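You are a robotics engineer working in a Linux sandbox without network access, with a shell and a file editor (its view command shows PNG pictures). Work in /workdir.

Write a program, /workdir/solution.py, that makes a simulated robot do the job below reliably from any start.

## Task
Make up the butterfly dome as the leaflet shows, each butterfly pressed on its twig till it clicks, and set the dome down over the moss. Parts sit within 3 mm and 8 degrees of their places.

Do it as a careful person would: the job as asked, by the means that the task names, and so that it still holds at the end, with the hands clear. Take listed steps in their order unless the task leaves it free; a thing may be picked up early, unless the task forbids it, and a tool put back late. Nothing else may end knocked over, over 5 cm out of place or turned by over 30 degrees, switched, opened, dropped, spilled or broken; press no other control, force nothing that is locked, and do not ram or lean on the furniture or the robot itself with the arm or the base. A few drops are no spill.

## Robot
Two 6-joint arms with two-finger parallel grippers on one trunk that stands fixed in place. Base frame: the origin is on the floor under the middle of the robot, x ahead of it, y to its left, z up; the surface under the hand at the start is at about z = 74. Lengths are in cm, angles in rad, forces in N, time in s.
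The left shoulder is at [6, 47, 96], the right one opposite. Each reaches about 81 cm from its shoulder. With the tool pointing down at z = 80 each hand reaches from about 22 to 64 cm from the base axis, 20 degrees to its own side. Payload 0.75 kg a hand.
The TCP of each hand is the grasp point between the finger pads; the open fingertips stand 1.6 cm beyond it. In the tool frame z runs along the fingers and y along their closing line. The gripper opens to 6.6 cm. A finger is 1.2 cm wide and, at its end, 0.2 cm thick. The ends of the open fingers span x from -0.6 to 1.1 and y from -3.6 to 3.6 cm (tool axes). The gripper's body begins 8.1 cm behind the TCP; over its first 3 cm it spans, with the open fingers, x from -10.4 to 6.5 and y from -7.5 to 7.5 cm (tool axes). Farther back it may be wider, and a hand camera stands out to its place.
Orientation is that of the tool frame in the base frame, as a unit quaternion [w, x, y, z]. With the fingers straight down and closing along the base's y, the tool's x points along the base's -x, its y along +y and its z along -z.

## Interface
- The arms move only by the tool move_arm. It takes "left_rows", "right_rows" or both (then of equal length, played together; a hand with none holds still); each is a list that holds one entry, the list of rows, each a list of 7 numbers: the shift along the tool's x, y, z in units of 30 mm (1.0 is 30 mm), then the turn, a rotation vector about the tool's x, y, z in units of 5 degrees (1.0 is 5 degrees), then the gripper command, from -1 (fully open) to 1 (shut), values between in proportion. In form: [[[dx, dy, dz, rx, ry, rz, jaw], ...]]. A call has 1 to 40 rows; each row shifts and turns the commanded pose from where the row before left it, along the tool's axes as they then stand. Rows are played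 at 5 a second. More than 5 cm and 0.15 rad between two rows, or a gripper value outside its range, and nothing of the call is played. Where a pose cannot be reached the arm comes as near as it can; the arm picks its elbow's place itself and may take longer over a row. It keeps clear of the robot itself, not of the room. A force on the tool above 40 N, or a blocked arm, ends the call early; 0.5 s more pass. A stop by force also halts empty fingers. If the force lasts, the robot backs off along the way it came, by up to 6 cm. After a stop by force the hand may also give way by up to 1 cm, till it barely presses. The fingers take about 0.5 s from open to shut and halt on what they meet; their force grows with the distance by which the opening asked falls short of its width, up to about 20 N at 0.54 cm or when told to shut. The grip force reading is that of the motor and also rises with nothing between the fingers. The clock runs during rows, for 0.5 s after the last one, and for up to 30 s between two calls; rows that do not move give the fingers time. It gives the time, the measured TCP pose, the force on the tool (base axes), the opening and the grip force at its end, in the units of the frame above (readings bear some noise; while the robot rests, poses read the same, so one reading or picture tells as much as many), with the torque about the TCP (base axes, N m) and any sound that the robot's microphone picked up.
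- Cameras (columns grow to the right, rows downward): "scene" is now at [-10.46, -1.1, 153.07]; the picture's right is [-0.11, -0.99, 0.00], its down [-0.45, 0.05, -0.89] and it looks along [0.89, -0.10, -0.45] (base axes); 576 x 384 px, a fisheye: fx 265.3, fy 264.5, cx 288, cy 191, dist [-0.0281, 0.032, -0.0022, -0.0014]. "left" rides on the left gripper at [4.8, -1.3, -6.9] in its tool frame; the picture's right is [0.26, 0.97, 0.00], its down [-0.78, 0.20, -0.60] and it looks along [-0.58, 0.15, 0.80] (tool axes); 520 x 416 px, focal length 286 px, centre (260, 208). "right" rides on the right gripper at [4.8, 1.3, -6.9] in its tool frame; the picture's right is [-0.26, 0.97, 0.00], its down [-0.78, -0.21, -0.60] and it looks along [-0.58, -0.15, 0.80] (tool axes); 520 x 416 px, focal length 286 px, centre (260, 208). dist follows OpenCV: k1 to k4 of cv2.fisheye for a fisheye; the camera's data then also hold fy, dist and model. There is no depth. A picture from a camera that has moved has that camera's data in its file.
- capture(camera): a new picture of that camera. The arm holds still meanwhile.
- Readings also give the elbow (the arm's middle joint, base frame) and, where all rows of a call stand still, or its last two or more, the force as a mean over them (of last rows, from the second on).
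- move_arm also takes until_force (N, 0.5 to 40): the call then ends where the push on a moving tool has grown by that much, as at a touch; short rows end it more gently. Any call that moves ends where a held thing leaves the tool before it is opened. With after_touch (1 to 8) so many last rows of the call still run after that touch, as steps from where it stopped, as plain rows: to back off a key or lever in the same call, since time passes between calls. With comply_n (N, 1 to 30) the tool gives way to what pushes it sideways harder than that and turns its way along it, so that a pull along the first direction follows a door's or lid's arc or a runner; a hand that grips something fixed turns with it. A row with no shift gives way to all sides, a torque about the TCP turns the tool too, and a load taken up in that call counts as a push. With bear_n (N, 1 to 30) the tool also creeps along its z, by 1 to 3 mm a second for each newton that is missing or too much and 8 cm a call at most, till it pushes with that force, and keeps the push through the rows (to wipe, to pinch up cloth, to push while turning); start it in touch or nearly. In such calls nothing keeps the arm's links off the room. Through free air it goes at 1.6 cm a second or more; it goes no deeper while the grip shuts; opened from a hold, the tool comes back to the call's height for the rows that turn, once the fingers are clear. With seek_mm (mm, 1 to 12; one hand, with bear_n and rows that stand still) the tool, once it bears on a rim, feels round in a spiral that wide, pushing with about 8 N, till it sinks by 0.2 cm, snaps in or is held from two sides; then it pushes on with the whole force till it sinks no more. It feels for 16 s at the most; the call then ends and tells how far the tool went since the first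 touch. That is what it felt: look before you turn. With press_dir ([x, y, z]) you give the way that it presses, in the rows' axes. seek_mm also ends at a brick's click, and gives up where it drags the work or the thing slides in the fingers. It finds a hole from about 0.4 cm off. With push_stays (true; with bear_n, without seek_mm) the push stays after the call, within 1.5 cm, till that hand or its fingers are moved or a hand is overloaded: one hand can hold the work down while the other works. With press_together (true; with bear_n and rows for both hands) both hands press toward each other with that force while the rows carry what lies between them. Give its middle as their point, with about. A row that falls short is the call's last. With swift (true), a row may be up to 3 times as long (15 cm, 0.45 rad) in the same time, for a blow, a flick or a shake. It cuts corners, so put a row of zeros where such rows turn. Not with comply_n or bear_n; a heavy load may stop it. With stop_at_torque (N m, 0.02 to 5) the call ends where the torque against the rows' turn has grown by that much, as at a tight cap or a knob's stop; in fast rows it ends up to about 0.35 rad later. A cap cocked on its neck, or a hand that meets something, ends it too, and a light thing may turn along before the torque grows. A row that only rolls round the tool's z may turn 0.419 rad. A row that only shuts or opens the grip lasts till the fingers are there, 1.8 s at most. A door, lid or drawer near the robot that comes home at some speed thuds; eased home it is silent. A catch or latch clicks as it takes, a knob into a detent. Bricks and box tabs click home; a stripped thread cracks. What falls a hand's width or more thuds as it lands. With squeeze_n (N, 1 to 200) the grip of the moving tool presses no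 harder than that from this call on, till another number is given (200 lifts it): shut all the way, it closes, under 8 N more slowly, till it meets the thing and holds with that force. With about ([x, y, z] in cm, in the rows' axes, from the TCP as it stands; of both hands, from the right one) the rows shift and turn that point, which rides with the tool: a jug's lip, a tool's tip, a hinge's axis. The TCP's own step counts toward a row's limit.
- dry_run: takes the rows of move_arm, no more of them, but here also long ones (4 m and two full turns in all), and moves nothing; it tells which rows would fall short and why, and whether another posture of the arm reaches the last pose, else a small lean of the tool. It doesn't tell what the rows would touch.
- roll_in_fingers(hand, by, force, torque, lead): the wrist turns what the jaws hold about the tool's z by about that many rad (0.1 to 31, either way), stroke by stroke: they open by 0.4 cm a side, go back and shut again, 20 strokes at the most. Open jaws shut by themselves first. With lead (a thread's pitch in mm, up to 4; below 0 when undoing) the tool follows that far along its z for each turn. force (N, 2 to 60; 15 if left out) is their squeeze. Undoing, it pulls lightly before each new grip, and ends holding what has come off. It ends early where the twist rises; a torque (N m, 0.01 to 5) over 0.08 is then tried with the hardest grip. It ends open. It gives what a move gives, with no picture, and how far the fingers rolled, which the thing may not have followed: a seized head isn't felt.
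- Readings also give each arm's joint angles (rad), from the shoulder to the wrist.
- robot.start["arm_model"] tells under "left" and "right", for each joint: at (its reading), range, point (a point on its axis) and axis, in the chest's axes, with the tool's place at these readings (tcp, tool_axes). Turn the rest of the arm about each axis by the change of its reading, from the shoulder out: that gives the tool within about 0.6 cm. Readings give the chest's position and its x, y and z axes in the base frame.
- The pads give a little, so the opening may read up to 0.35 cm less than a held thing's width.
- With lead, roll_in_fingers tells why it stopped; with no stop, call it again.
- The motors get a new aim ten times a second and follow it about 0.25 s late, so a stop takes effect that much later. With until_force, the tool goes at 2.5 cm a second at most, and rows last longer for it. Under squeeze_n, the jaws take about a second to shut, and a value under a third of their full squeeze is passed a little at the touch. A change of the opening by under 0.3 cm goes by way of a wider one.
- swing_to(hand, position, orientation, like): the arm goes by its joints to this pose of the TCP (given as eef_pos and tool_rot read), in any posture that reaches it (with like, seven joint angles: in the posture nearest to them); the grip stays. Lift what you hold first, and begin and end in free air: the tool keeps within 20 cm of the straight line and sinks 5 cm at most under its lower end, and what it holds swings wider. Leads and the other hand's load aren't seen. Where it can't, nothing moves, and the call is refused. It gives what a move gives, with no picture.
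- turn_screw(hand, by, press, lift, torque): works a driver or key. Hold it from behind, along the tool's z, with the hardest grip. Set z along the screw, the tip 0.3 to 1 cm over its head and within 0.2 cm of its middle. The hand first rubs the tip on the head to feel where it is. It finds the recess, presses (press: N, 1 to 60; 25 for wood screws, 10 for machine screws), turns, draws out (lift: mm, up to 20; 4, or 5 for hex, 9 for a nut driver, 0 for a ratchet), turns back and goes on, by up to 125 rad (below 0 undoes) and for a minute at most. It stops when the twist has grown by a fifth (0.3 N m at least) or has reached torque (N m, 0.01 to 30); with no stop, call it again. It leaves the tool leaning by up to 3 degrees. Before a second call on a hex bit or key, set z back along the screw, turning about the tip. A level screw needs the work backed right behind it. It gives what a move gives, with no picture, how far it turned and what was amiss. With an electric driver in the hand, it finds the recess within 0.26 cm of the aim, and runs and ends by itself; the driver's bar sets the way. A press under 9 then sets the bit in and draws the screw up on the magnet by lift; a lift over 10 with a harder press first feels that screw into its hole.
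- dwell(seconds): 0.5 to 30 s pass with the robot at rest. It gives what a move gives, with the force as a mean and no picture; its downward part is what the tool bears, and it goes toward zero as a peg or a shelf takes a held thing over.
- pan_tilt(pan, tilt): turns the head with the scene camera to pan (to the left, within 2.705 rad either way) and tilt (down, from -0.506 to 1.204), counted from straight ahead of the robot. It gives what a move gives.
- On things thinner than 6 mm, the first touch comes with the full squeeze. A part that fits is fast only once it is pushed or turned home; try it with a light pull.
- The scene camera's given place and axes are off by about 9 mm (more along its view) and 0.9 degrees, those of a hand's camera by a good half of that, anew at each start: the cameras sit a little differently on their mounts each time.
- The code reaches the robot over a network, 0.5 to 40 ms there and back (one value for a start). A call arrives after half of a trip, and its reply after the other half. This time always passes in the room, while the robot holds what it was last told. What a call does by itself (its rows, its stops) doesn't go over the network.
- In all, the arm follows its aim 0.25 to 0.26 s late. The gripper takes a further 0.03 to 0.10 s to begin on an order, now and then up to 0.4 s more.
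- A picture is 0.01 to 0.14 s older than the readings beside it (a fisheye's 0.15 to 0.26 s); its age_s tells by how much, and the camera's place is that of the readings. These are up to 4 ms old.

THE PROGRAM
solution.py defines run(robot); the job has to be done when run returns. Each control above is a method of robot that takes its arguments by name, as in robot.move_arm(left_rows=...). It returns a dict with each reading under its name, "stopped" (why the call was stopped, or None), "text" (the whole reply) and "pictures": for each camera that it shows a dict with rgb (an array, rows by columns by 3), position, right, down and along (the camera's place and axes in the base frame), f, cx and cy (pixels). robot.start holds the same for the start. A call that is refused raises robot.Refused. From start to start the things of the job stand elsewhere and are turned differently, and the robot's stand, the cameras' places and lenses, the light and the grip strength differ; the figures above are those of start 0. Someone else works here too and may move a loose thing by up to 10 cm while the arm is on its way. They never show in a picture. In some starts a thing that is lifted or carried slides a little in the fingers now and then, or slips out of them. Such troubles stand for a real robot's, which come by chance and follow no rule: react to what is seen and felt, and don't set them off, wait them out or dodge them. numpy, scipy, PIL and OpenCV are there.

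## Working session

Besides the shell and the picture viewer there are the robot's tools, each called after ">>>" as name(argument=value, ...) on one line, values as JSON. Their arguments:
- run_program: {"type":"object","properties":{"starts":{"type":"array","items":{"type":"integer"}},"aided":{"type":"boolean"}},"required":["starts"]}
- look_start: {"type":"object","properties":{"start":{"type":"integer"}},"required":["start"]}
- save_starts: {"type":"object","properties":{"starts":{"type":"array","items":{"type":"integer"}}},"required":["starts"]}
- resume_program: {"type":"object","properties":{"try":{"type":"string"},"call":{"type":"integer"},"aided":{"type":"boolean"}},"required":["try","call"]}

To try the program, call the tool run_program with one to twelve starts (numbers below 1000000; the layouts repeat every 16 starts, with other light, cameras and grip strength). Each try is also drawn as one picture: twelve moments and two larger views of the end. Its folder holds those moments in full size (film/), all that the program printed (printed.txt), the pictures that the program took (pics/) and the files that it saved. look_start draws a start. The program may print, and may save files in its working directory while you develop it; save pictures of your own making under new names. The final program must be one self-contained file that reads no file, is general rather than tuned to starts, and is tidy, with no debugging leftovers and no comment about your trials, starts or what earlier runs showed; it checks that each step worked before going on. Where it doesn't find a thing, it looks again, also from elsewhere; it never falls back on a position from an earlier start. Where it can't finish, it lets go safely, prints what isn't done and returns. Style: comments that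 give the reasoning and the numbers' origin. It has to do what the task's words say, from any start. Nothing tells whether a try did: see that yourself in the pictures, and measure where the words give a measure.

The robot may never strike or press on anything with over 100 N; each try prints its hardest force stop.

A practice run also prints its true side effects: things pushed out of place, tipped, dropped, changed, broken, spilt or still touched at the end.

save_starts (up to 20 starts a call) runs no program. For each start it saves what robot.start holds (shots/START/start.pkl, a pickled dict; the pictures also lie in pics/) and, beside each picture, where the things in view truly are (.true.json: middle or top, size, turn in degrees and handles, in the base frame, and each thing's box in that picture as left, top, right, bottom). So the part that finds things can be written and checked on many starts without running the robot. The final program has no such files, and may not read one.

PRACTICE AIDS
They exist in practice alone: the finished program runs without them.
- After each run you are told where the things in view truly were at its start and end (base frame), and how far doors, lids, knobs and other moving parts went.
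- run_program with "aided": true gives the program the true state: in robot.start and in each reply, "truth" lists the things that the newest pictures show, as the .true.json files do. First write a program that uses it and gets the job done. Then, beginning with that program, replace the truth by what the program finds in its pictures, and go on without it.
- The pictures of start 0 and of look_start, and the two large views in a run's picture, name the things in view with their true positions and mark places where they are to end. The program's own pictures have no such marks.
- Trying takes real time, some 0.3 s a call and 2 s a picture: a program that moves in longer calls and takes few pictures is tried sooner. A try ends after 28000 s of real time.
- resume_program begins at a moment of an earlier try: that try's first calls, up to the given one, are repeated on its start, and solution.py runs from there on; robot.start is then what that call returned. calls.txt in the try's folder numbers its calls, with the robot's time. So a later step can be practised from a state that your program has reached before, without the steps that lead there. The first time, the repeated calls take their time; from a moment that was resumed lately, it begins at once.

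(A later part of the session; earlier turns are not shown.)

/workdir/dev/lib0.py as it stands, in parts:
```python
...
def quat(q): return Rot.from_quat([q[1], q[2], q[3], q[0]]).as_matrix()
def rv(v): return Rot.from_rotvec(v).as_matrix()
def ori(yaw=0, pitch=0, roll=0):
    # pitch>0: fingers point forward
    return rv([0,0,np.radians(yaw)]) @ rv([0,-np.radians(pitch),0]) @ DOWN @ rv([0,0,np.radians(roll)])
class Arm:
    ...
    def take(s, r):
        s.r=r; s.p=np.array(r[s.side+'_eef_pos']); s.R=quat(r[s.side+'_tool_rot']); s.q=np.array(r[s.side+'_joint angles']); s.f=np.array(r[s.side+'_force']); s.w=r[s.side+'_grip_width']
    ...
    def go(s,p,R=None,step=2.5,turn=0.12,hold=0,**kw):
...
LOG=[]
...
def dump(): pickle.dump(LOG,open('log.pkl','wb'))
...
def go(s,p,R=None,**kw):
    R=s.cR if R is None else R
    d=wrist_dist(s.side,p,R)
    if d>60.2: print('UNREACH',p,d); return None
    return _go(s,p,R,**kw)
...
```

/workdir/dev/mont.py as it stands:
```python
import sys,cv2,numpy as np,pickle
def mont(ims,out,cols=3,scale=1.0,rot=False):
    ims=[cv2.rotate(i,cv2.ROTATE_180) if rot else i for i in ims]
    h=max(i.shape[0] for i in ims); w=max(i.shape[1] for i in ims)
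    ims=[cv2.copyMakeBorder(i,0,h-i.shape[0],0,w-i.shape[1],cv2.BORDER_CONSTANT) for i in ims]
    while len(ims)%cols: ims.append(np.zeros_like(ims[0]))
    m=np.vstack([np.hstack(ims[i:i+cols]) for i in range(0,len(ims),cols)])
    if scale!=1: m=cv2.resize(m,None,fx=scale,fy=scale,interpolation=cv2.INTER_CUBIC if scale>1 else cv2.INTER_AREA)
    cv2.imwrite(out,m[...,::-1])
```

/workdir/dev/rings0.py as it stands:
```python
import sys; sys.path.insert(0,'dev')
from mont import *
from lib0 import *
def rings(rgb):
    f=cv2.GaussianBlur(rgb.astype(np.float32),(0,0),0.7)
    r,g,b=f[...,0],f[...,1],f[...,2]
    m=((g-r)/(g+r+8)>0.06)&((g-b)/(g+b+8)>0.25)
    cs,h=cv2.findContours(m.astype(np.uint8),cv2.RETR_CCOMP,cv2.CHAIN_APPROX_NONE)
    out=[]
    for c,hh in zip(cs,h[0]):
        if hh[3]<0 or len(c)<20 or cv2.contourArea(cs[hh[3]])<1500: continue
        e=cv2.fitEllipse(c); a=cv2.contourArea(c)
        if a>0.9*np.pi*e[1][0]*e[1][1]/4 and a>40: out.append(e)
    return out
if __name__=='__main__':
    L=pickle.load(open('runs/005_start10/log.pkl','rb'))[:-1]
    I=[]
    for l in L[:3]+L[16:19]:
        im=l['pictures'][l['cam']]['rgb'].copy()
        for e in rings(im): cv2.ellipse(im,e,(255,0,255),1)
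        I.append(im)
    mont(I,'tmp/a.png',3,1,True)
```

View /workdir/tmp/a.png

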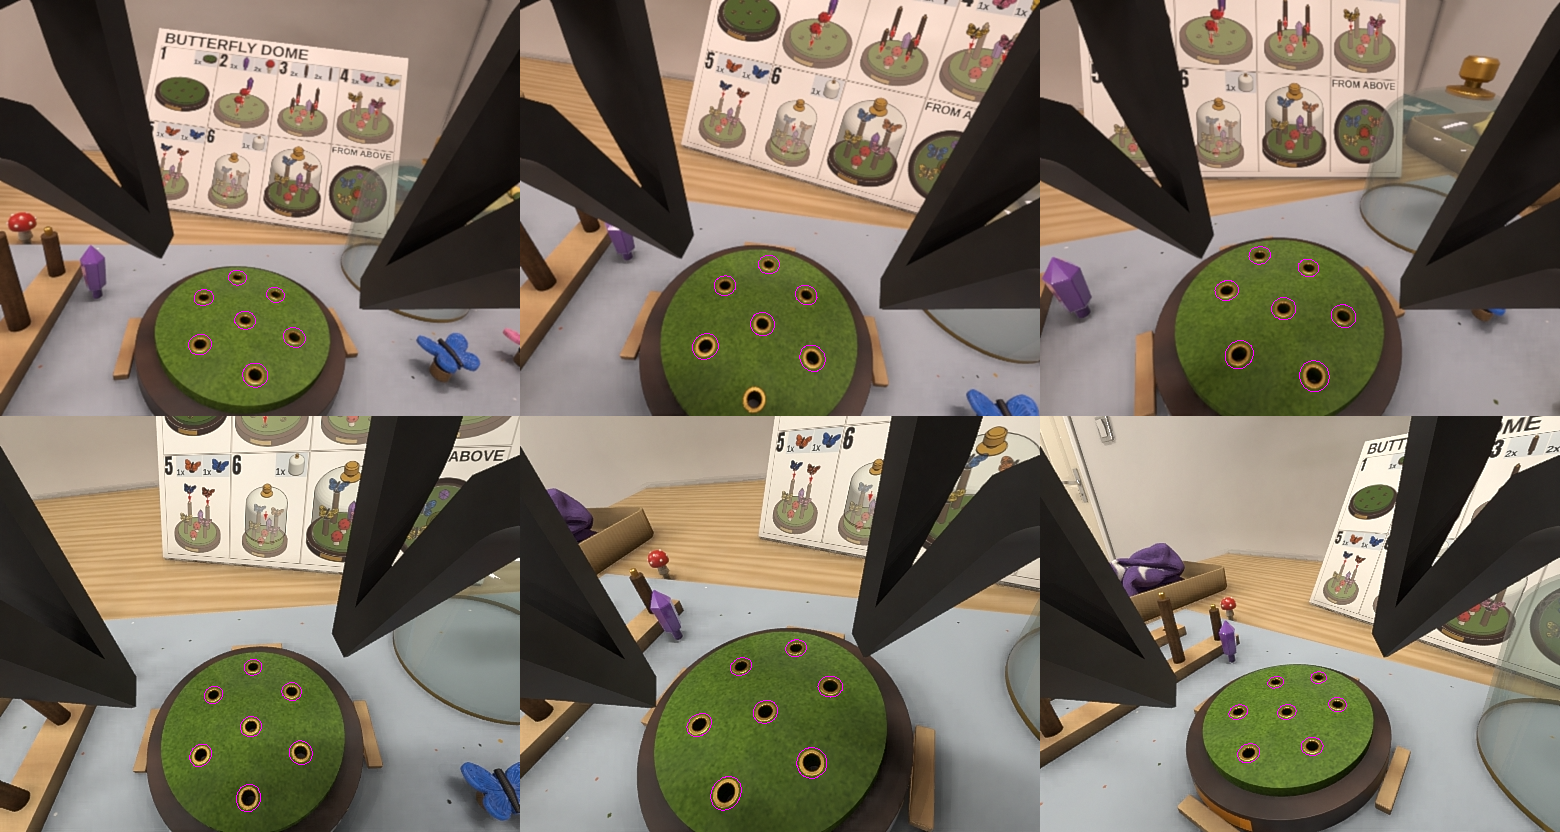

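```bash
cd /workdir; cat > dev/ba0.py <<'E'
from rings0 import *
from scipy.optimize import least_squares
import itertools
def camof(p): return np.array([p['right'],p['down'],p['along']]).T, np.array(p['position'])
def proj(R,c,X,f=285.9,k=0,c0=(259.5,207.5)):
    x=(X-c)@R; n=x[:,:2]/x[:,2:]; return n*(1+k*(n**2).sum(1,keepdims=True))*f+c0
def pat(a): return np.array([[a[0],0,0],[a[1],0,0],[a[2],0,0],[a[3],a[4],0],[a[3],-a[4],0],[a[5],a[6],0],[a[5],-a[6],0]])
a0=np.array([5,-.2,-4.6,2.4,2.9,-2.2,3.2])
V=[]
for s in (8,10,15):
    L=pickle.load(open(f'runs/005_start{s}/log.pkl','rb'))
    B=np.array([t for t in L[-1]['truth'] if t['name']=='mossy base'][0]['centre']); B[2]=77.5
    for l in L[:-1]:
        p=l['pictures'][l['cam']]; E=rings(p['rgb']); R,c=camof(p); R=Rot.from_matrix(R).as_matrix()
        if len(E)<6: continue
        uv=np.array([e[0] for e in E]); d=np.c_[(uv-[259.5,207.5])/285.9,np.ones(len(uv))]@R.T
        X=c+d*((77.5-c[2])/d[:,2:]); P=pat(a0)
        best=None
        for i in range(len(X)):
            for j in range(7):
                D=np.linalg.norm((X-X[i]+P[j])[:,None]-P[None],axis=2); sc=np.minimum(D.min(1),1.5).sum()
                if best is None or sc<best[0]: best=(sc,D)
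        D=best[1]; ok=D.min(1)<1.4; idx=D.argmin(1)[ok]
        if ok.sum()>=6: V.append(dict(s=s,side=l['cam'],uv=uv[ok],idx=idx,R=R,c=c,B=B,l=l,model=L[-1]['arm_model'],E=[e for e,o in zip(E,ok) if o]))
print(len(V))
def pose(v,a,f=285.9,k=0):
    r=least_squares(lambda x:(proj(rv(x[:3])@v['R'],v['c']+x[3:],pat(a)[v['idx']]+v['B'],f,k)-v['uv']).ravel(),v.get('x',np.zeros(6)),method='lm'); v['x']=r.x; return r.fun
if __name__=='__main__':
  def full(y): return np.r_[5,0,y[:5]]
  r=least_squares(lambda y:np.concatenate([pose(v,full(y)) for v in V]),a0[2:],diff_step=1e-3,loss='soft_l1',f_scale=.3); a=full(r.x); print(np.round(a,3).tolist(),np.sqrt(np.mean(r.fun**2)))
  for s in (8,10,15):
    for side in('left','right'):
        W=[v for v in V if v['s']==s and v['side']==side]
        r=least_squares(lambda y:np.concatenate([pose(v,a,y[0],y[1]-1) for v in W]),[285.9,1],diff_step=1e-3); print(s,side,r.x,np.sqrt(np.mean(r.fun**2)))
        for v in W[:7]:
            pose(v,a); rd=v['l']['read']; print('  ',np.degrees(v['x'][:3]),v['x'][3:],'tool',np.degrees(quat(rd[side+'_tool_rot']).T@v['x'][:3]),np.array(rd[side+'_joint angles']))
E
cd /workdir; PYTHONPATH=dev python3 dev/ba0.py
```

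```text
Traceback (most recent call last):
  File "/workdir/dev/ba0.py", line 1, in <module>
    from rings0 import *
  File "/workdir/dev/rings0.py", line 2, in <module>
    from mont import *
  File "/workdir/dev/mont.py", line 1, in <module>
    import sys,cv2,numpy as np,pickle
ModuleNotFoundError: No module named 'cv2'
```

```bash
cd /workdir; echo $PYTHONPATH; ls $PYTHONPATH | head -30; time python3 dev/ba0.py
```

```text
96
[5.0, 0.0, -4.335, 2.599, 2.98, -1.833, 3.276] 0.056630084772980004
8 left [284.82   0.99] 0.05215833777976305
   [ 4.   -0.9   0.16] [ 0.41  0.65 -0.78] tool [-3.93  1.17  0.18] [ 0.98  0.89  0.    0.8  -0.02  1.37  0.47]
   [ 2.98 -2.04 -0.2 ] [ 1.22  0.59 -1.07] tool [-3.  -0.3  2. ] [ 1.21  0.41  0.    1.66 -0.55  0.74  1.03]
   [ 3.46 -1.5   0.  ] [ 0.63  0.69 -1.13] tool [-3.58 -0.44  1.09] [ 1.09  0.64  0.    1.18 -0.21  1.1   0.87]
   [ 3.72 -0.92  0.03] [ 0.97  0.7  -0.87] tool [-2.64  2.74  0.48] [ 1.02  0.58  0.    1.16 -0.05  1.26 -0.01]
   [ 3.52 -1.04 -0.48] [ 0.87  0.71 -0.94] tool [-2.89  1.66  1.61] [ 1.06  0.54  0.    1.43 -0.18  0.86  0.38]
   [ 3.86  0.49 -1.75] [ 0.87  0.34 -0.9 ] tool [1.09 3.86 1.45] [ 0.83  0.53  0.    1.46  0.35  0.86 -0.91]
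   [ 3.54 -0.17 -1.48] [ 0.98  0.5  -0.97] tool [-0.43  3.02  2.32] [ 0.98  0.41  0.    1.75  0.    0.47 -0.23]
8 right [287.46   1.  ] 0.04604966111935311
   [-1.48  1.13 -0.39] [ 2.03 -0.54 -1.43] tool [ 1.41  1.27 -0.06] [ 1.18  0.39  0.    1.51 -0.37  0.99  1.24]
   [-1.57  0.81 -0.69] [ 2.22 -0.8  -1.36] tool [ 1.78  0.66 -0.09] [ 1.27  0.44  0.    1.5  -0.54  1.02  1.59]
   [-1.44  0.46 -1.03] [ 2.38 -0.41 -1.18] tool [1.7  0.65 0.21] [ 1.25  0.35  0.    1.76 -0.67  0.75  1.5 ]
   [-0.66  1.74  0.72] [ 1.28 -0.15 -1.56] tool [-0.74  1.73 -0.65] [ 0.98  0.63  0.    1.01 -0.01  1.43  0.23]
   [-0.82  1.35  0.15] [ 1.62 -0.19 -1.53] tool [-0.13  1.58 -0.14] [ 1.06  0.42  0.    1.44 -0.15  1.05  0.52]
   [-0.65  1.38  0.36] [ 1.41 -0.29 -1.47] tool [-0.08  1.54 -0.27] [ 1.    0.53  0.    1.3  -0.07  1.11  0.57]
   [-0.82  1.64  0.58] [ 1.23 -0.41 -1.36] tool [ 0.14  1.83 -0.57] [ 0.97  0.76  0.    0.96 -0.04  1.34  0.61]
10 left [282.14   0.99] 0.06930900169056929
   [-0.69  1.55 -0.76] [1.17 0.47 0.08] tool [1.47 1.13 0.05] [ 1.06  0.59  0.    1.33 -0.47  0.85  0.89]
   [-1.33  1.82 -1.79] [1.06 0.6  0.09] tool [2.05 1.62 1.21] [ 0.95  0.96  0.    0.58 -0.19  1.37  0.8 ]
   [-1.43  1.61 -1.23] [1.18 0.21 0.16] tool [2.4  0.38 0.47] [ 0.93  0.77  0.    1.03 -0.16  1.03  0.34]
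   [-2.64  0.56 -0.97] [ 0.92 -0.29  0.07] tool [ 1.23 -2.54  0.5 ] [ 0.72  0.75  0.    1.06  0.3   1.02 -0.82]
   [-1.43  0.7  -0.42] [ 1.11 -0.1   0.27] tool [ 1.3  -0.95 -0.35] [ 0.85  0.59  0.    1.44  0.    0.6  -0.23]
   [-1.73  0.46 -0.37] [ 1.28 -0.    0.2 ] tool [ 1.48 -1.02 -0.32] [ 0.81  0.52  0.    1.49  0.18  0.63 -0.18]
   [-2.67  0.18 -0.7 ] [ 0.77 -0.39  0.19] tool [ 0.27 -2.72  0.44] [ 0.68  0.74  0.    1.13  0.42  0.97 -1.15]
10 right [287.54   1.01] 0.04937635345686883
   [ 0.41  3.25 -3.04] [ 1.22 -0.96 -0.9 ] tool [-0.77  2.8   3.4 ] [ 0.87  0.82  0.    0.79 -0.07  1.33  0.55]
   [ 0.7  3.4 -3.5] [ 1.32 -0.63 -0.67] tool [-1.58  1.91  4.26] [0.81 0.75 0.   1.09 0.03 0.99 0.09]
   [ 0.72  3.12 -4.49] [ 1.64 -0.53 -0.88] tool [-0.33  2.01  5.13] [ 0.91  0.39  0.    1.68 -0.23  0.57  0.17]
   [ 0.8   3.23 -4.25] [ 1.52 -0.57 -0.8 ] tool [-0.82  1.88  4.99] [ 0.88  0.52  0.    1.49 -0.15  0.65  0.05]
   [ 0.5   3.27 -3.71] [ 1.51 -1.16 -0.9 ] tool [0.05 3.19 3.8 ] [ 0.99  0.71  0.    1.02 -0.29  1.19  0.8 ]
   [ 0.26  3.21 -3.06] [ 1.32 -0.71 -0.98] tool [-1.39  2.46  3.43] [ 0.87  0.7   0.    0.9  -0.06  1.33  0.26]
   [ 0.81  3.27 -3.49] [ 1.32 -0.42 -0.82] tool [-2.12  1.08  4.23] [ 0.81  0.65  0.    1.19  0.03  1.01 -0.26]
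15 left [285.5   1. ] 0.05209483431223032
   [ 1.06 -0.42 -1.8 ] [ 0.84 -0.44 -0.72] tool [-0.05 -0.15  2.12] [ 0.92  0.87  0.    0.82 -0.38  1.05  0.75]
   [ 1.11 -1.07 -1.57] [ 0.48 -0.64 -0.6 ] tool [-0.55  0.12  2.13] [ 0.75  0.84  0.    0.97  0.01  0.81 -0.24]
   [ 0.97 -1.12 -1.5 ] [ 0.54 -0.69 -0.7 ] tool [-0.57  0.    2.04] [ 0.71  0.78  0.    1.03  0.14  0.83 -0.13]
   [ 0.68 -1.04 -1.53] [ 0.53 -0.63 -0.96] tool [-0.59 -0.01  1.88] [ 0.69  0.93  0.    0.55  0.14  1.31 -0.21]
   [ 1.08 -1.08 -1.65] [ 0.53 -0.65 -0.56] tool [-0.44  0.08  2.2 ] [ 0.72  0.8   0.    1.08  0.09  0.71 -0.16]
   [ 1.07 -0.82 -1.86] [ 0.63 -0.57 -0.59] tool [-0.13 -0.12  2.29] [ 0.83  0.79  0.    1.12 -0.24  0.69  0.18]
   [ 0.92 -1.05 -1.56] [ 0.55 -0.66 -0.93] tool [-0.63  0.09  2.  ] [ 0.72  0.78  0.    0.87  0.07  1.08 -0.27]
15 right [286.47   1.  ] 0.05093935415002726
   [ 0.71  1.34 -0.78] [ 0.62 -0.34 -0.57] tool [-0.19  1.27  1.12] [ 0.94  0.82  0.    0.9  -0.45  1.08  1.07]
   [ 1.13  0.94 -1.  ] [ 0.74 -0.1  -0.36] tool [-0.87 -0.17  1.54] [ 0.7   0.68  0.    1.16  0.08  0.85 -0.13]
   [ 1.07  0.81 -0.72] [ 0.59 -0.14 -0.38] tool [-0.87 -0.44  1.17] [ 0.69  0.93  0.    0.71  0.07  1.11 -0.36]
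   [ 1.13  1.26 -0.59] [ 0.58 -0.39 -0.45] tool [-1.01  0.97  1.12] [ 0.84  0.89  0.    0.73 -0.24  1.17  0.68]
   [ 0.89  1.04 -1.27] [ 0.73 -0.2  -0.45] tool [-0.41  0.55  1.74] [ 0.85  0.63  0.    1.31 -0.37  0.7   0.53]
   [ 1.11  0.76 -1.03] [ 0.66 -0.13 -0.42] tool [-0.67 -0.22  1.54] [ 0.71  0.73  0.    1.09  0.04  0.82 -0.07]

real	0m7.460s
user	0m7.046s
sys	0m0.404s
```

```bash
cd /workdir; cat > dev/ba1.py <<'E'
from ba0 import *
a=np.array([5.2,0,-4.5,2.7,3.1,-1.9,3.4])
J=[0,1,3,4,5,6]
def fk(m,q):
    R=np.eye(3); t=np.zeros(3)
    for j in J:
        ax=np.array(m['axis'][j]); ax/=np.linalg.norm(ax); p=np.array(m['point'][j]); Rj=rv(ax*(q[j]-m['at'][j]))
        t=t+R@(p-Rj@p); R=R@Rj
    return R@np.array(m['tool_axes']).T, R@np.array(m['tcp'])+t+[0,0,96]
for s in (8,10,15):
    for side in('left','right'):
        W=[v for v in V if v['s']==s and v['side']==side]; m=W[0]['model']
        D=[]
        for v in W:
            pose(v,a); rd=v['l']['read']; v['q']=np.array(rd[side+'_joint angles']); v['tR']=quat(rd[side+'_tool_rot']); v['tp']=np.array(rd[side+'_eef_pos'])
            R,p=fk(m,v['q']); D.append(np.r_[p-v['tp'],np.degrees(Rot.from_matrix(R@v['tR'].T).as_rotvec()),v['tR'].T@(v['c']-v['tp']),np.degrees(Rot.from_matrix(v['tR'].T@v['R']).as_rotvec())])
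        D=np.array(D); print(s,side,'mean',D.mean(0),'\n   sd',D.std(0))
        def res(x,prior=True):
            out=[]
            for v in W:
                dq=np.zeros(7); dq[J]=x[:6]
                R0,p0=fk(m,v['q']); R1,p1=fk(m,v['q']+dq)
                dR=R1@R0.T; Rc=dR@v['R']@rv(x[6:9]); c=p1+dR@(v['c']-p0)+R1@x[9:12]+x[12:15]
                out.append(np.r_[np.degrees(Rot.from_matrix(rv(v['x'][:3])@v['R']@Rc.T).as_rotvec())/3,v['c']+v['x'][3:]-c])
            out=np.array(out)
            return np.r_[out.ravel()/.1,x[:6]/.05,x[6:9]/.01,x[9:12]/.3,x[12:15]/2] if prior else out*[3,3,3,1,1,1]
        r=least_squares(res,np.zeros(15)); print('   dq',np.degrees(r.x[:6]),'mount',np.degrees(r.x[6:9]),r.x[9:12],'shift',r.x[12:],'rms',res(r.x,False).std(0))
        e=np.array([v['c']+v['x'][3:]+rv(v['x'][:3])@(v['tp']-v['c'])-v['tp'] for v in W]); print('   tcp err',e.mean(0),e.std(0))
E
python3 dev/ba1.py
```

```text
96Traceback (most recent call last):
  File "/workdir/dev/ba1.py", line 16, in <module>
    R,p=fk(m,v['q']); D.append(np.r_[p-v['tp'],np.degrees(Rot.from_matrix(R@v['tR'].T).as_rotvec()),v['tR'].T@(v['c']-v['tp']),np.degrees(Rot.from_matrix(v['tR'].T@v['R']).as_rotvec())])
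        ~~^^^^^^^^^^
  File "/workdir/dev/ba1.py", line 7, in fk
    ax=np.array(m['axis'][j]); ax/=np.linalg.norm(ax); p=np.array(m['point'][j]); Rj=rv(ax*(q[j]-m['at'][j]))
                ~^^^^^^^^
KeyError: 'axis'
```

```bash
cd /workdir; sed -i "s/m=W\[0\]\['model'\]/m=W[0]['model'][side]/" dev/ba1.py; python3 dev/ba1.py
```

```text
96
8 left mean [ -0.01  -0.01  -0.01  -0.02   0.01  -0.01   4.83  -1.3   -6.93 -31.17 -23.94  72.44] 
   sd [0.03 0.03 0.04 0.06 0.04 0.07 0.02 0.02 0.02 0.03 0.06 0.04]
   dq [ 0.95  0.19  0.15 -3.1   2.52  1.12] mount [ 0.04  0.09 -0.15] [ 0.66  0.26 -0.05] shift [ 1.18 -0.18  0.02] rms [0.08 0.08 0.04 0.03 0.02 0.04]
   tcp err [ 0.51  1.15 -0.57] [0.17 0.15 0.28]
8 right mean [ -0.01   0.01   0.02   0.01  -0.01  -0.02   4.77   1.31  -6.98 -25.71 -33.36 100.78] 
   sd [0.03 0.03 0.03 0.07 0.07 0.04 0.03 0.02 0.02 0.04 0.05 0.04]
   dq [ 0.13  0.08 -0.56  1.27  2.11 -0.63] mount [-0.34  0.06 -0.05] [-0.44  0.05  0.75] shift [ 1.16 -0.62 -0.36] rms [0.12 0.1  0.06 0.04 0.04 0.04]
   tcp err [ 1.05 -0.45 -0.87] [0.32 0.26 0.06]
10 left mean [ -0.    -0.     0.     0.01  -0.02   0.01   4.76  -1.3   -6.91 -31.23 -24.08  72.51] 
   sd [0.03 0.03 0.05 0.06 0.08 0.1  0.02 0.02 0.01 0.06 0.06 0.05]
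   dq [-0.89 -0.27  0.12  3.05 -0.33 -2.76] mount [-0.17 -0.19 -0.02] [-0.36  0.14 -0.11] shift [0.19 0.29 0.23] rms [0.11 0.08 0.09 0.05 0.04 0.07]
   tcp err [0.6  0.12 0.84] [0.11 0.18 0.18]
10 right mean [ -0.01  -0.01  -0.01  -0.01   0.01  -0.03   4.8    1.26  -6.98 -25.61 -33.56 100.79] 
   sd [0.03 0.04 0.05 0.08 0.06 0.06 0.02 0.01 0.02 0.06 0.06 0.04]
   dq [-0.63 -0.12 -0.05  2.89  1.87  1.92] mount [-0.14 -0.57 -0.16] [-0.15 -0.48  0.23] shift [ 0.98 -0.59 -0.23] rms [0.09 0.07 0.04 0.03 0.03 0.02]
   tcp err [ 0.92 -1.4  -0.55] [0.21 0.29 0.12]
15 left mean [  0.01  -0.01   0.01  -0.     0.01   0.01   4.75  -1.29  -6.89 -31.13 -23.92  72.48] 
   sd [0.02 0.04 0.05 0.06 0.07 0.06 0.02 0.02 0.01 0.05 0.05 0.03]
   dq [-0.09 -0.17  0.53 -0.62 -0.85 -1.63] mount [ 0.47 -0.04  0.16] [-0.09 -0.26  0.12] shift [-0.05 -0.31  0.05] rms [0.06 0.05 0.05 0.02 0.03 0.03]
   tcp err [ 0.05 -0.41 -0.13] [0.08 0.1  0.05]
15 right mean [ -0.01   0.    -0.03  -0.03   0.03   0.     4.79   1.25  -6.99 -25.71 -33.38 100.83] 
   sd [0.04 0.03 0.05 0.06 0.06 0.07 0.02 0.02 0.02 0.04 0.04 0.04]
   dq [-0.47 -0.1   0.03  1.69 -0.1  -0.06] mount [ 0.04 -0.28 -0.12] [ 0.17 -0.2  -0.25] shift [ 0.18 -0.11 -0.07] rms [0.1  0.08 0.04 0.03 0.04 0.03]
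   tcp err [ 0.15 -0.48  0.13] [0.13 0.06 0.1 ]
```

```bash
cd /workdir; cat >> dev/lib0.py <<'E'
UP=np.hypot(30,6); A0=np.arctan2(6,30)
def Rz(a): return rv([0,0,a])
def Ry(a): return rv([0,a,0])
def fk(side,q):
    # q: 6 angles in a side-free convention (azimuth ccw, shoulder, elbow, roll, pitch, roll)
    sh=np.array([6,47 if side=='left' else -47,96.])
    R1=Rz(q[0]); el=sh+R1@Ry(q[1]+A0)@[0,0,UP]; R3=R1@Ry(q[1]+q[2]); w=el+R3@[0,0,30.]
    R=R3@Rz(q[3])@Ry(q[4])@Rz(q[5])
    return w+R@[0,0,20.],R
def q6(side,q7):
    s=-1 if side=='left' else 1
    return np.array([s*q7[0],q7[1],q7[3],s*q7[4],q7[5],s*q7[6]])
def ik(side,p,R,near):
    sh=np.array([6,47 if side=='left' else -47,96.]); w=p-20*R[:,2]-sh
    d=np.linalg.norm(w); a=np.arctan2(w[1],w[0]); th=np.arctan2(np.hypot(w[0],w[1]),w[2])
    e=np.arccos(np.clip((d*d-UP*UP-900)/(60*UP),-1,1)); s=th-np.arctan2(30*np.sin(e),UP+30*np.cos(e))-A0; e+=A0
    M=(Rz(a)@Ry(s+e)).T@R; best=None
    for sg in(1,-1):
        q=np.array([a,s,e,np.arctan2(sg*M[1,2],sg*M[0,2]),sg*np.arccos(np.clip(M[2,2],-1,1)),np.arctan2(sg*M[2,1],-sg*M[2,0])])
        if best is None or abs(q-near).sum()<abs(best-near).sum(): best=q
    return best
E
cat > tmp/t.py <<'E'
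import sys; sys.path.insert(0,'dev')
from lib0 import *
for s in (8,15):
  L=pickle.load(open(f'runs/005_start{s}/log.pkl','rb'))
  for l in L[:7]+L[16:23]:
    side=l['cam']; rd=l['read']; q=q6(side,rd[side+'_joint angles']); p,R=fk(side,q); tp=np.array(rd[side+'_eef_pos']); tR=quat(rd[side+'_tool_rot'])
    print(p-tp,np.degrees(Rot.from_matrix(R@tR.T).as_rotvec()),'dq mrad',np.round(1000*(ik(side,l['cp'],l['cR'],q)-ik(side,tp,tR,q))),'err',tp-l['cp'],rd[side+'_force'])
E
python3 tmp/t.py
cat > dev/e4.py <<'E'
def run(robot):
    L=Arm(robot,'left'); R=Arm(robot,'right')
    R.go([25,-35,108],ori(0))
    L.go([45,5,100],ori(-45,25)); L.go([50,0,90],ori(-45,30))
    q0=ik('left',L.cp,L.cR,q6('left',L.q))
    def rec(tag): LOG.append(dict(tag=tag,cp=L.cp,cR=L.cR,r=L.r))
    rec('s')
    for k in range(3): L.take(robot.dwell(seconds=1)); rec('dwell')
    for j in range(6):
        for d in list(range(4,41,4))+list(range(36,-41,-4))+list(range(-36,1,4)):
            q=q0.copy(); q[j]+=d/1000; L.go(*fk('left',q)); rec(j)
    dump()
E
cat dev/lib0.py dev/e4.py | sed 's/^        print(s.side,.go.*$//' > solution.py
```

```text
[-0.03 -0.04 -0.09] [ 0.08  0.08 -0.22] dq mrad [-3.  2. -2. -1. -5. -2.] err [0.09 0.21 0.04] [-10.9, 15.8, -1.6]
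[-0.01 -0.01 -0.08] [ 0.04  0.07 -0.05] dq mrad [ -0. -18.   7.   1.  -9.  -2.] err [ 0.05  0.06 -0.73] [3.3, -12.6, -2.4]
[ 0.03 -0.01 -0.16] [ 0.02  0.06 -0.05] dq mrad [-0.  1. -2. -6. -1.  4.] err [0.08 0.11 0.04] [-6.7, 12.4, -1.9]
[-0.03 -0.05 -0.02] [ 0.12 -0.04 -0.09] dq mrad [  0. -25.  -6.  -1.   0.   5.] err [-0.08  0.16 -1.53] [0.1, -0.2, -5.6]
[ 0.08 -0.06  0.  ] [-0.09 -0.01 -0.01] dq mrad [ -2. -26.   9.   1.  -6.   1.] err [ 0.07  0.09 -1.13] [7.8, -12.5, -2.0]
[ 0.03 -0.02 -0.06] [ 0.1  -0.04 -0.06] dq mrad [-2.  5. -5.  3. -1. -1.] err [-0.04  0.13  0.11] [-7.5, 8.2, -1.4]
[-0.   -0.03 -0.04] [ 0.03  0.07 -0.02] dq mrad [  2. -22.  12.  -9. -11.  11.] err [ 0.01 -0.04 -0.86] [7.5, -10.8, -3.2]
[ 0.03  0.07 -0.02] [0.09 0.01 0.03] dq mrad [ 1.  6. -2. -4. -6. 10.] err [-0.04 -0.16  0.19] [-2.8, -6.8, 0.5]
[0.05 0.04 0.01] [-0.06 -0.02 -0.01] dq mrad [ -1.   7. -12.   3.   4.   1.] err [-0.08 -0.21 -0.  ] [-2.7, -10.4, -1.0]
[-0.    0.04 -0.03] [0.08 0.11 0.05] dq mrad [ -2. -19.   7.   1.  -3.  -1.] err [-0.02  0.08 -0.71] [3.1, 10.5, -2.3]
[0.07 0.01 0.  ] [ 0.   -0.08  0.03] dq mrad [ -2.   9. -11.   3.   2.  -3.] err [-0.15 -0.13  0.12] [-9.1, -12.1, -2.5]
[ 0.02  0.02 -0.06] [-0.08  0.1  -0.01] dq mrad [  2. -17.   7.  -9. -11.  12.] err [-0.04 -0.06 -0.67] [6.3, 12.5, -0.3]
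[-0.    0.08 -0.02] [0.09 0.01 0.08] dq mrad [  1.   9. -12.   1.  -0.   5.] err [-0.11 -0.28  0.05] [-6.4, -10.6, -2.0]
[ 0.04  0.   -0.06] [-0.06 -0.06 -0.03] dq mrad [ 1.  4. -3.  0. -3.  7.] err [-0.02 -0.13  0.11] [-8.5, -13.1, -1.7]
[ 0.04 -0.03 -0.08] [ 0.02  0.11 -0.03] dq mrad [-4.  6. -9.  6. -5.  0.] err [-0.01  0.33 -0.02] [-9.8, 15.3, -0.5]
[ 0.05 -0.02 -0.02] [-0.03 -0.02  0.06] dq mrad [ -1. -18.   9.   2.  -6.  -1.] err [-0.    0.07 -0.92] [10.1, -8.8, -0.8]
[ 0.   -0.09 -0.03] [-0.02  0.01 -0.09] dq mrad [  1. -34.  18.  -2. -10.  -1.] err [-0.03 -0.09 -1.53] [16.3, -14.0, -1.8]
[ 0.03 -0.01 -0.03] [ 0.03  0.03 -0.05] dq mrad [  4. -20.  36.   0. -19.   9.] err [-0.06 -0.34 -0.09] [-16.6, 14.1, -4.3]
[ 0.03 -0.06 -0.04] [ 0.1   0.01 -0.09] dq mrad [ -3. -35.  14.   6.  -7.  -3.] err [ 0.03  0.11 -1.78] [14.7, -12.3, -2.8]
[ 0.01 -0.03 -0.07] [ 0.08  0.04 -0.07] dq mrad [ -0. -34.  18.   9.  -9.  -7.] err [-0.05 -0.04 -1.61] [11.9, -13.5, -2.6]
[ 0.03 -0.04 -0.05] [ 0.11 -0.04  0.  ] dq mrad [-1. -3.  6. -1. -5.  3.] err [ 0.07  0.04 -0.02] [-12.5, 11.6, -2.7]
[ 0.01  0.03 -0.1 ] [-0.04  0.09 -0.02] dq mrad [  2.   6.  -3. -10.  -6.   2.] err [-0.12 -0.11  0.17] [-7.8, -12.4, -1.4]
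[ 0.04 -0.02 -0.13] [-0.1   0.04 -0.05] dq mrad [  2. -33.  15.  -6. -12.  -1.] err [ 0.   -0.01 -1.57] [5.3, 5.2, -4.8]
[ 0.    0.05 -0.  ] [0.05 0.03 0.1 ] dq mrad [ -4.  -7.  14.  -3. -12.  -8.] err [-0.17  0.26  0.01] [-14.7, -11.2, -0.5]
[ 0.07 -0.04 -0.11] [-0.1  -0.06  0.06] dq mrad [  3. -14.  -1.  -7.  -0.   5.] err [-0.01 -0.15 -0.96] [-3.4, -3.7, -3.7]
[ 0.11  0.05 -0.02] [ 0.02 -0.04  0.02] dq mrad [  1. -27.  12. -11. -12.   3.] err [-0.06 -0.02 -1.3 ] [9.5, 11.0, -2.2]
[-0.01  0.07 -0.14] [-0.14  0.09  0.16] dq mrad [-0.  7. -5. -8. -1.  7.] err [-0.16  0.04  0.23] [-9.6, -8.7, 0.8]
[-0.01  0.07 -0.07] [-0.09  0.04  0.12] dq mrad [ -3. -20.  -3.   4.   2. -12.] err [-0.23 -0.01 -1.28] [10.5, 9.6, -3.2]
```

>>> run_program(starts=[10], aided=true)

```text
start 10: the program ran to its end; ended at 184 s after 246 calls; force stops 0; side effects: none; picture: runs/006_start10/film.png
truly, at the start (base frame, cm): toadstool middle [65.3, 21.1, 76.1], turned 63.0 degrees; toadstool middle [30.3, 1.9, 76.1], turned 49.0 degrees; crystal point middle [55.3, 10.8, 77.8], turned -51.0 degrees; long twig middle [39.0, 14.5, 79.9], turned -90.0 degrees; long twig middle [51.0, 14.5, 79.9], turned -90.0 degrees; short twig middle [57.0, 14.5, 78.2], turned -90.0 degrees; short twig middle [45.0, 14.5, 78.2], turned -90.0 degrees; clear dome middle [56.8, -21.5, 83.3], turned -90.0 degrees; blue butterfly middle [45.1, -16.5, 77.0], turned -90.0 degrees; orange butterfly middle [37.6, -25.0, 77.0], turned -90.0 degrees; yellow butterfly middle [37.6, -16.5, 77.0], turned -90.0 degrees; pink butterfly middle [45.1, -25.0, 77.0], turned -90.0 degrees; mossy base middle [49.5, -1.5, 76.3], turned -90.0 degrees; butterfly dome project board middle [48.5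, -1.5, 75.3], turned -90.0 degrees
truly, at the end (base frame, cm): toadstool middle [65.3, 21.1, 76.1], turned 63.0 degrees; toadstool middle [30.3, 1.9, 76.1], turned 49.0 degrees; crystal point middle [55.3, 10.8, 77.8], turned -51.0 degrees; long twig middle [39.0, 14.5, 79.9], turned -90.0 degrees; long twig middle [51.0, 14.5, 79.9], turned -90.0 degrees; short twig middle [57.0, 14.5, 78.2], turned -90.0 degrees; short twig middle [45.0, 14.5, 78.2], turned -90.0 degrees; clear dome middle [56.8, -21.5, 83.3], turned -90.0 degrees; blue butterfly middle [45.1, -16.5, 77.0], turned -90.0 degrees; orange butterfly middle [37.6, -25.0, 77.0], turned -90.0 degrees; yellow butterfly middle [37.6, -16.5, 77.0], turned -90.0 degrees; pink butterfly middle [45.1, -25.0, 77.0], turned -90.0 degrees; mossy base middle [49.5, -1.5, 76.3], turned -90.0 degrees; butterfly dome project board middle [48.5, -1.5, 75.3], turned -90.0 degrees; butterfly dome leaflet middle [81.3, -9.4, 87.3], turned -106.0 degrees
```

```bash
cd /workdir; cat > tmp/t.py <<'E'
import sys; sys.path.insert(0,'dev')
from lib0 import *
L=pickle.load(open(f'runs/006_start10/log.pkl','rb'))
side='left'
def get(l):
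    rd=l['r']; q=q6(side,rd[side+'_joint angles']); return ik(side,l['cp'],l['cR'],q),ik(side,np.array(rd[side+'_eef_pos']),quat(rd[side+'_tool_rot']),q),q
q0=get(L[0])[0]; print(q0)
for l in L[:4]: print(l['r']['left_eef_pos'],l['r']['left_force'],np.round(1000*(get(l)[1]-q0)))
for j in range(6):
    W=[get(l) for l in L if l['tag']==j]
    if j==0: print('cmd',' '.join('%3d'%round(1000*(w[0][j]-q0[j])) for w in W))
    print('j',j,' '.join('%3d'%round(1000*(w[1][j]-q0[j])) for w in W))
    if j==1: print('fz ',' '.join('%3d'%round(l['r']['left_force'][2]) for l in L if l['tag']==j))
E
python3 tmp/t.py
```

```text
[-0.82  0.76  1.02  0.03  0.84 -0.05]
[49.62, 0.14, 89.92] [-9.2, 11.3, 0.7] [-3. -7. 11.  2.  8. -1.]
[49.69, 0.1, 89.98] [-9.2, 10.2, -0.3] [-3. -5.  7.  3.  9. -1.]
[49.71, 0.08, 90.0] [-9.7, 8.8, 1.5] [-4. -5.  7.  5.  7. -2.]
[49.73, 0.07, 90.01] [-8.1, 8.1, 0.5] [-3. -5.  5.  5.  8. -1.]
cmd   4   8  12  16  20  24  28  32  36  40  36  32  28  24  20  16  12   8   4   0  -4  -8 -12 -16 -20 -24 -28 -32 -36 -40 -36 -32 -28 -24 -20 -16 -12  -8  -4   0
j 0   0   6   8  11  15  20  27  31  33  36  37  33  28  24  24  20  13  11   7   3  -2  -5 -11 -12 -18 -22 -27 -29 -34 -39 -39 -36 -30 -27 -22 -19 -13 -10  -5  -3
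j 1   5   7   9  16  18  23  23  32  32  38  38  38  38  37  38  37  37  36  35  34  31  25  18  16  13   8   6   5   4  -6  -6  -9  -9  -8  -8  -7  -8  -6  -7  -2
fz    3  -1   1   0   2   0   3   1   3   2   1   0   0   0  -2   0  -3  -3  -5  -3  -5  -5  -2  -4  -5  -2  -5  -6  -6  -3  -1  -2   0   0  -3   1   2   0   3   1
j 2  -2  -4   5   6   7  13  14  16  16  30  29  15  11  14   5   6   6  -6  -6  -6 -15 -13 -25 -29 -30 -30 -35 -34 -38 -55 -51 -43 -39 -32 -36 -26 -19 -14 -15 -12
j 3  -1   2  12  12  12  25  24  27  27  35  35  33  27  27  20  20   9  10   3   3  -5  -5 -11 -14 -21 -21 -30 -31 -30 -37 -39 -36 -25 -25 -25 -16 -16 -12 -10  -2
j 4  10  24  24  24  24  31  31  34  45  45  45  45  41  34  35  37  29  26  20  23  15  15  -2  -3  -9  -9  -9 -16 -14 -33 -21 -20 -21 -21 -11 -11  -5  -4   1   3
j 5   8   8  14  13  22  22  32  31  36  39  37  37  25  26  21  19  19   8   8   3   3  -8  -8 -20 -21 -21 -29 -32 -28 -44 -42 -31 -31 -29 -29 -27 -18 -12  -5  -5
```

```bash
cd /workdir; cat > dev/e5.py <<'E'
def run(robot):
    L=Arm(robot,'left'); R=Arm(robot,'right')
    R.go([25,-35,108],ori(0))
    def show(tag,E): 
        E=np.array(E)*10
        print(tag)
        for k in range(3): print('  ',' '.join('%5.1f'%e for e in E[:,k]))
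    L.go([45,5,100],ori(-45,25)); T=np.array([50,0,90.]); L.go(T,ori(-45,30))
    E=[L.p-T]
    for k in range(16): L.take(robot.dwell(seconds=0.5 if k<10 else 3)); E.append(L.p-T)
    show('dwell after down',E)
    T=T+[0,0,3]; L.go(T); E=[L.p-T]
    for k in range(16): L.take(robot.dwell(seconds=0.5 if k<10 else 3)); E.append(L.p-T)
    show('dwell after up',E)
    T=T-[0,0,3]; L.go(T); E=[L.p-T]
    for k in range(16): L.go(T); E.append(L.p-T)
    show('zero rows after down',E)
    for st,rowstep,kw in ((.1,.1,{}),(.3,.3,{}),(.3,.03,{}),(.3,.1,dict(until_force=20))):
        L.go([50,0,95]); T=np.array([50,0,91.]); L.go(T); E=[L.p-T]
        for k in range(16): T=T-[0,0,st]; L.go(T,step=rowstep+1e-6,**kw); E.append(L.p-T)
        show(f'descend {st} {rowstep} {kw}',E)
    rng=np.random.default_rng(0)
    for g in (0.5,0.5,1):
        L.go([50,0,95]); T=np.array([50,0,91.])+rng.normal(0,.3,3); L.go(T); E=[L.p-T]
        for k in range(16): L.go(L.cp+g*(T-L.p),hold=1); E.append(L.p-T)
        show(f'servo {g}',E)
E
cat dev/lib0.py dev/e5.py | sed 's/^        print(s.side,.go.*$//' > solution.py
```

```text
(no output)
```

>>> run_program(starts=[10], aided=true)

```text
start 10: the program ran to its end; ended at 221 s after 179 calls; force stops 0; side effects: none; picture: runs/007_start10/film.png
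truly, at the start (base frame, cm): toadstool middle [65.3, 21.1, 76.1], turned 63.0 degrees; toadstool middle [30.3, 1.9, 76.1], turned 49.0 degrees; crystal point middle [55.3, 10.8, 77.8], turned -51.0 degrees; long twig middle [39.0, 14.5, 79.9], turned -90.0 degrees; long twig middle [51.0, 14.5, 79.9], turned -90.0 degrees; short twig middle [57.0, 14.5, 78.2], turned -90.0 degrees; short twig middle [45.0, 14.5, 78.2], turned -90.0 degrees; clear dome middle [56.8, -21.5, 83.3], turned -90.0 degrees; blue butterfly middle [45.1, -16.5, 77.0], turned -90.0 degrees; orange butterfly middle [37.6, -25.0, 77.0], turned -90.0 degrees; yellow butterfly middle [37.6, -16.5, 77.0], turned -90.0 degrees; pink butterfly middle [45.1, -25.0, 77.0], turned -90.0 degrees; mossy base middle [49.5, -1.5, 76.3], turned -90.0 degrees; butterfly dome project board middle [48.5, -1.5, 75.3], turned -90.0 degrees
truly, at the end (base frame, cm): toadstool middle [65.3, 21.1, 76.1], turned 63.0 degrees; toadstool middle [30.3, 1.9, 76.1], turned 49.0 degrees; crystal point middle [55.3, 10.8, 77.8], turned -51.0 degrees; long twig middle [39.0, 14.5, 79.9], turned -90.0 degrees; long twig middle [51.0, 14.5, 79.9], turned -90.0 degrees; short twig middle [57.0, 14.5, 78.2], turned -90.0 degrees; short twig middle [45.0, 14.5, 78.2], turned -90.0 degrees; clear dome middle [56.8, -21.5, 83.3], turned -90.0 degrees; blue butterfly middle [45.1, -16.5, 77.0], turned -90.0 degrees; orange butterfly middle [37.6, -25.0, 77.0], turned -90.0 degrees; yellow butterfly middle [37.6, -16.5, 77.0], turned -90.0 degrees; pink butterfly middle [45.1, -25.0, 77.0], turned -90.0 degrees; mossy base middle [49.5, -1.5, 76.3], turned -90.0 degrees; butterfly dome project board middle [48.5, -1.5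, 75.3], turned -90.0 degrees; butterfly dome leaflet middle [81.3, -9.4, 87.3], turned -106.0 degrees
0  -1.0  -1.0  -0.9  -0.9  -0.9  -0.9  -0.9  -0.8  -1.1  -1.1  -1.1
     6.2   4.6   4.4   4.1   3.9   3.7   3.5   3.5   3.3   3.1   2.9   2.7   2.6   2.4   2.0   1.9   1.7
descend 0.1 0.1 {}
    -0.5  -0.2  -0.1   0.2   0.3   0.5  -0.4  -0.5  -0.3  -0.2   0.0   0.2   0.2   0.0   0.0   0.3   0.4
    -0.4  -0.6  -0.7  -0.8  -1.0  -1.1  -0.2  -0.1  -0.3  -0.4  -0.6  -1.0  -1.1  -0.6  -0.5  -0.9  -0.8
    -3.0  -2.3  -1.3  -0.1   0.9   1.9  -0.5   0.3   1.4   2.3   3.3   4.3   4.4   3.6   4.4   5.4   5.1
descend 0.3 0.3 {}
     1.1   1.0   1.1   0.7   0.6   1.6   1.7   1.9   1.7   1.1   1.7   1.7   1.3   1.3   1.4   1.4   1.7
    -0.9  -0.9  -1.0  -0.2  -0.5  -1.3  -1.5  -1.5  -1.3  -1.2  -1.2  -1.6  -1.3  -0.8  -1.2  -1.2  -1.5
    -0.2   1.1   3.0   2.4   4.5   7.1   5.9   6.1   6.4   5.7   6.4   7.0   6.7   6.5   6.7   6.5   6.8
descend 0.3 0.03 {}
     0.7   0.8   1.0   1.7   1.7   2.3   2.9   3.5   3.7   4.1   4.5   4.9   4.8   5.2   5.3   6.1   6.8
    -0.3  -0.7  -0.8  -1.5  -1.5  -2.2  -2.8  -3.3  -3.6  -3.9  -4.5  -4.7  -4.7  -5.3  -5.9  -6.2  -6.9
     2.1   4.0   3.9   5.1   1.5   3.2   3.3   2.9   2.7   3.6   2.7   2.4   1.1   1.1   0.8   0.7  -0.7
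descend 0.3 0.1 {'until_force': 20}
     6.9   6.8   8.0   7.8   8.2   8.3   8.5   8.0   8.5   7.9   8.4   8.5   8.7   8.9   9.0   8.6   9.0
    -6.8  -6.9  -7.9  -7.9  -8.3  -8.3  -8.7  -8.2  -8.6  -7.9  -8.4  -8.8  -9.0  -9.2  -9.1  -9.0  -9.2
    -5.9  -4.5  -0.7  -0.3   2.8   3.6   2.4   3.1   3.7   2.2   3.7   4.0   3.8   4.2   3.4   3.3   3.4
servo 0.5
     8.6   3.9   2.8   1.3   0.4   0.2  -0.2  -0.6  -0.6  -0.7  -0.6  -0.2  -0.2  -0.3  -0.1   0.8   1.2
    -8.6  -3.7  -2.8  -1.2  -0.2  -0.1   0.3   0.7   0.7   0.8   0.8   0.6   0.6   0.4   0.1  -0.4  -1.2
    -2.5 -16.7  -8.3  -3.8  -1.8  -0.9  -1.0  -1.0  -0.8  -0.5  -0.0   2.2   2.6   3.0   3.5   4.1   4.7
servo 0.5
     9.3   3.0   2.5   1.9   1.2  -0.0  -0.2  -0.3  -0.8  -0.8  -0.5  -0.0  -0.0   0.5   0.9  -0.0  -0.1
    -8.4  -2.2  -1.7  -0.6   0.1  -0.3  -0.1  -0.1   0.5   0.4   0.3  -0.3  -0.3  -0.9  -1.4  -0.5  -0.5
     4.2 -18.2 -12.1  -5.9  -2.9  -1.1  -1.0  -0.8  -0.9  -0.5   1.1   3.3   3.5   4.1   4.6   0.1  -0.1
servo 1
     8.6  -1.5  -2.5   0.2   1.8   0.3   0.3  -0.1  -0.7   0.4   0.5   1.3   0.8   0.2  -0.2  -0.8  -1.4
    -9.6   1.0   1.8  -0.7  -0.9   0.3   0.3   0.7   1.3   0.4   0.3  -1.0  -0.3  -0.2  -0.1   0.2   0.9
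     5.0 -22.4  -4.3   6.0   6.5  -2.4  -2.3  -2.4  -2.1   3.1   3.4   4.6  -0.6  -1.6  -2.1  -2.4  -2.7
```

```bash
cd /workdir; head -16 runs/007_start10/printed.txt
```

```text
dwell after down
    -2.9  -2.4  -2.6  -2.5  -2.3  -2.2  -2.1  -1.9  -1.8  -1.7  -1.6  -1.1  -0.9  -0.8  -0.7  -0.6  -0.5
     1.1   0.7   0.3   0.2   0.2   0.1  -0.0  -0.1  -0.1  -0.2  -0.2  -0.3  -0.4  -0.4  -0.3  -0.3  -0.3
     0.0   0.0   0.2   0.3   0.4   0.4   0.5   0.4   0.4   0.4   0.4   0.0  -0.2  -0.4  -0.6  -0.9  -1.1
dwell after up
    -2.1  -2.0  -1.9  -1.8  -1.7  -1.7  -1.7  -1.7  -1.7  -1.6  -1.6  -1.3  -1.4  -1.2  -1.1  -0.9  -1.1
     1.4   1.5   1.4   1.1   1.0   1.0   1.0   1.0   1.0   0.7   0.7   0.6   0.7   0.5   0.4   0.1   0.4
   -19.8 -18.4 -17.9 -17.4 -17.0 -16.8 -16.3 -15.8 -15.5 -15.2 -14.8 -13.4 -12.6 -11.8 -11.0 -10.2  -9.5
zero rows after down
     0.5   0.6   0.6   0.5   0.3   0.3   0.2   0.1   0.1   0.1   0.2   0.2   0.2   0.2   0.0   0.0   0.0
    -1.5  -1.2  -1.1  -1.1  -1.1  -1.0  -1.0  -1.0  -0.9  -0.9  -0.9  -0.9  -0.9  -0.8  -1.1  -1.1  -1.1
     6.2   4.6   4.4   4.1   3.9   3.7   3.5   3.5   3.3   3.1   2.9   2.7   2.6   2.4   2.0   1.9   1.7
descend 0.1 0.1 {}
    -0.5  -0.2  -0.1   0.2   0.3   0.5  -0.4  -0.5  -0.3  -0.2   0.0   0.2   0.2   0.0   0.0   0.3   0.4
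    -0.4  -0.6  -0.7  -0.8  -1.0  -1.1  -0.2  -0.1  -0.3  -0.4  -0.6  -1.0  -1.1  -0.6  -0.5  -0.9  -0.8
    -3.0  -2.3  -1.3  -0.1   0.9   1.9  -0.5   0.3   1.4   2.3   3.3   4.3   4.4   3.6   4.4   5.4   5.1
```

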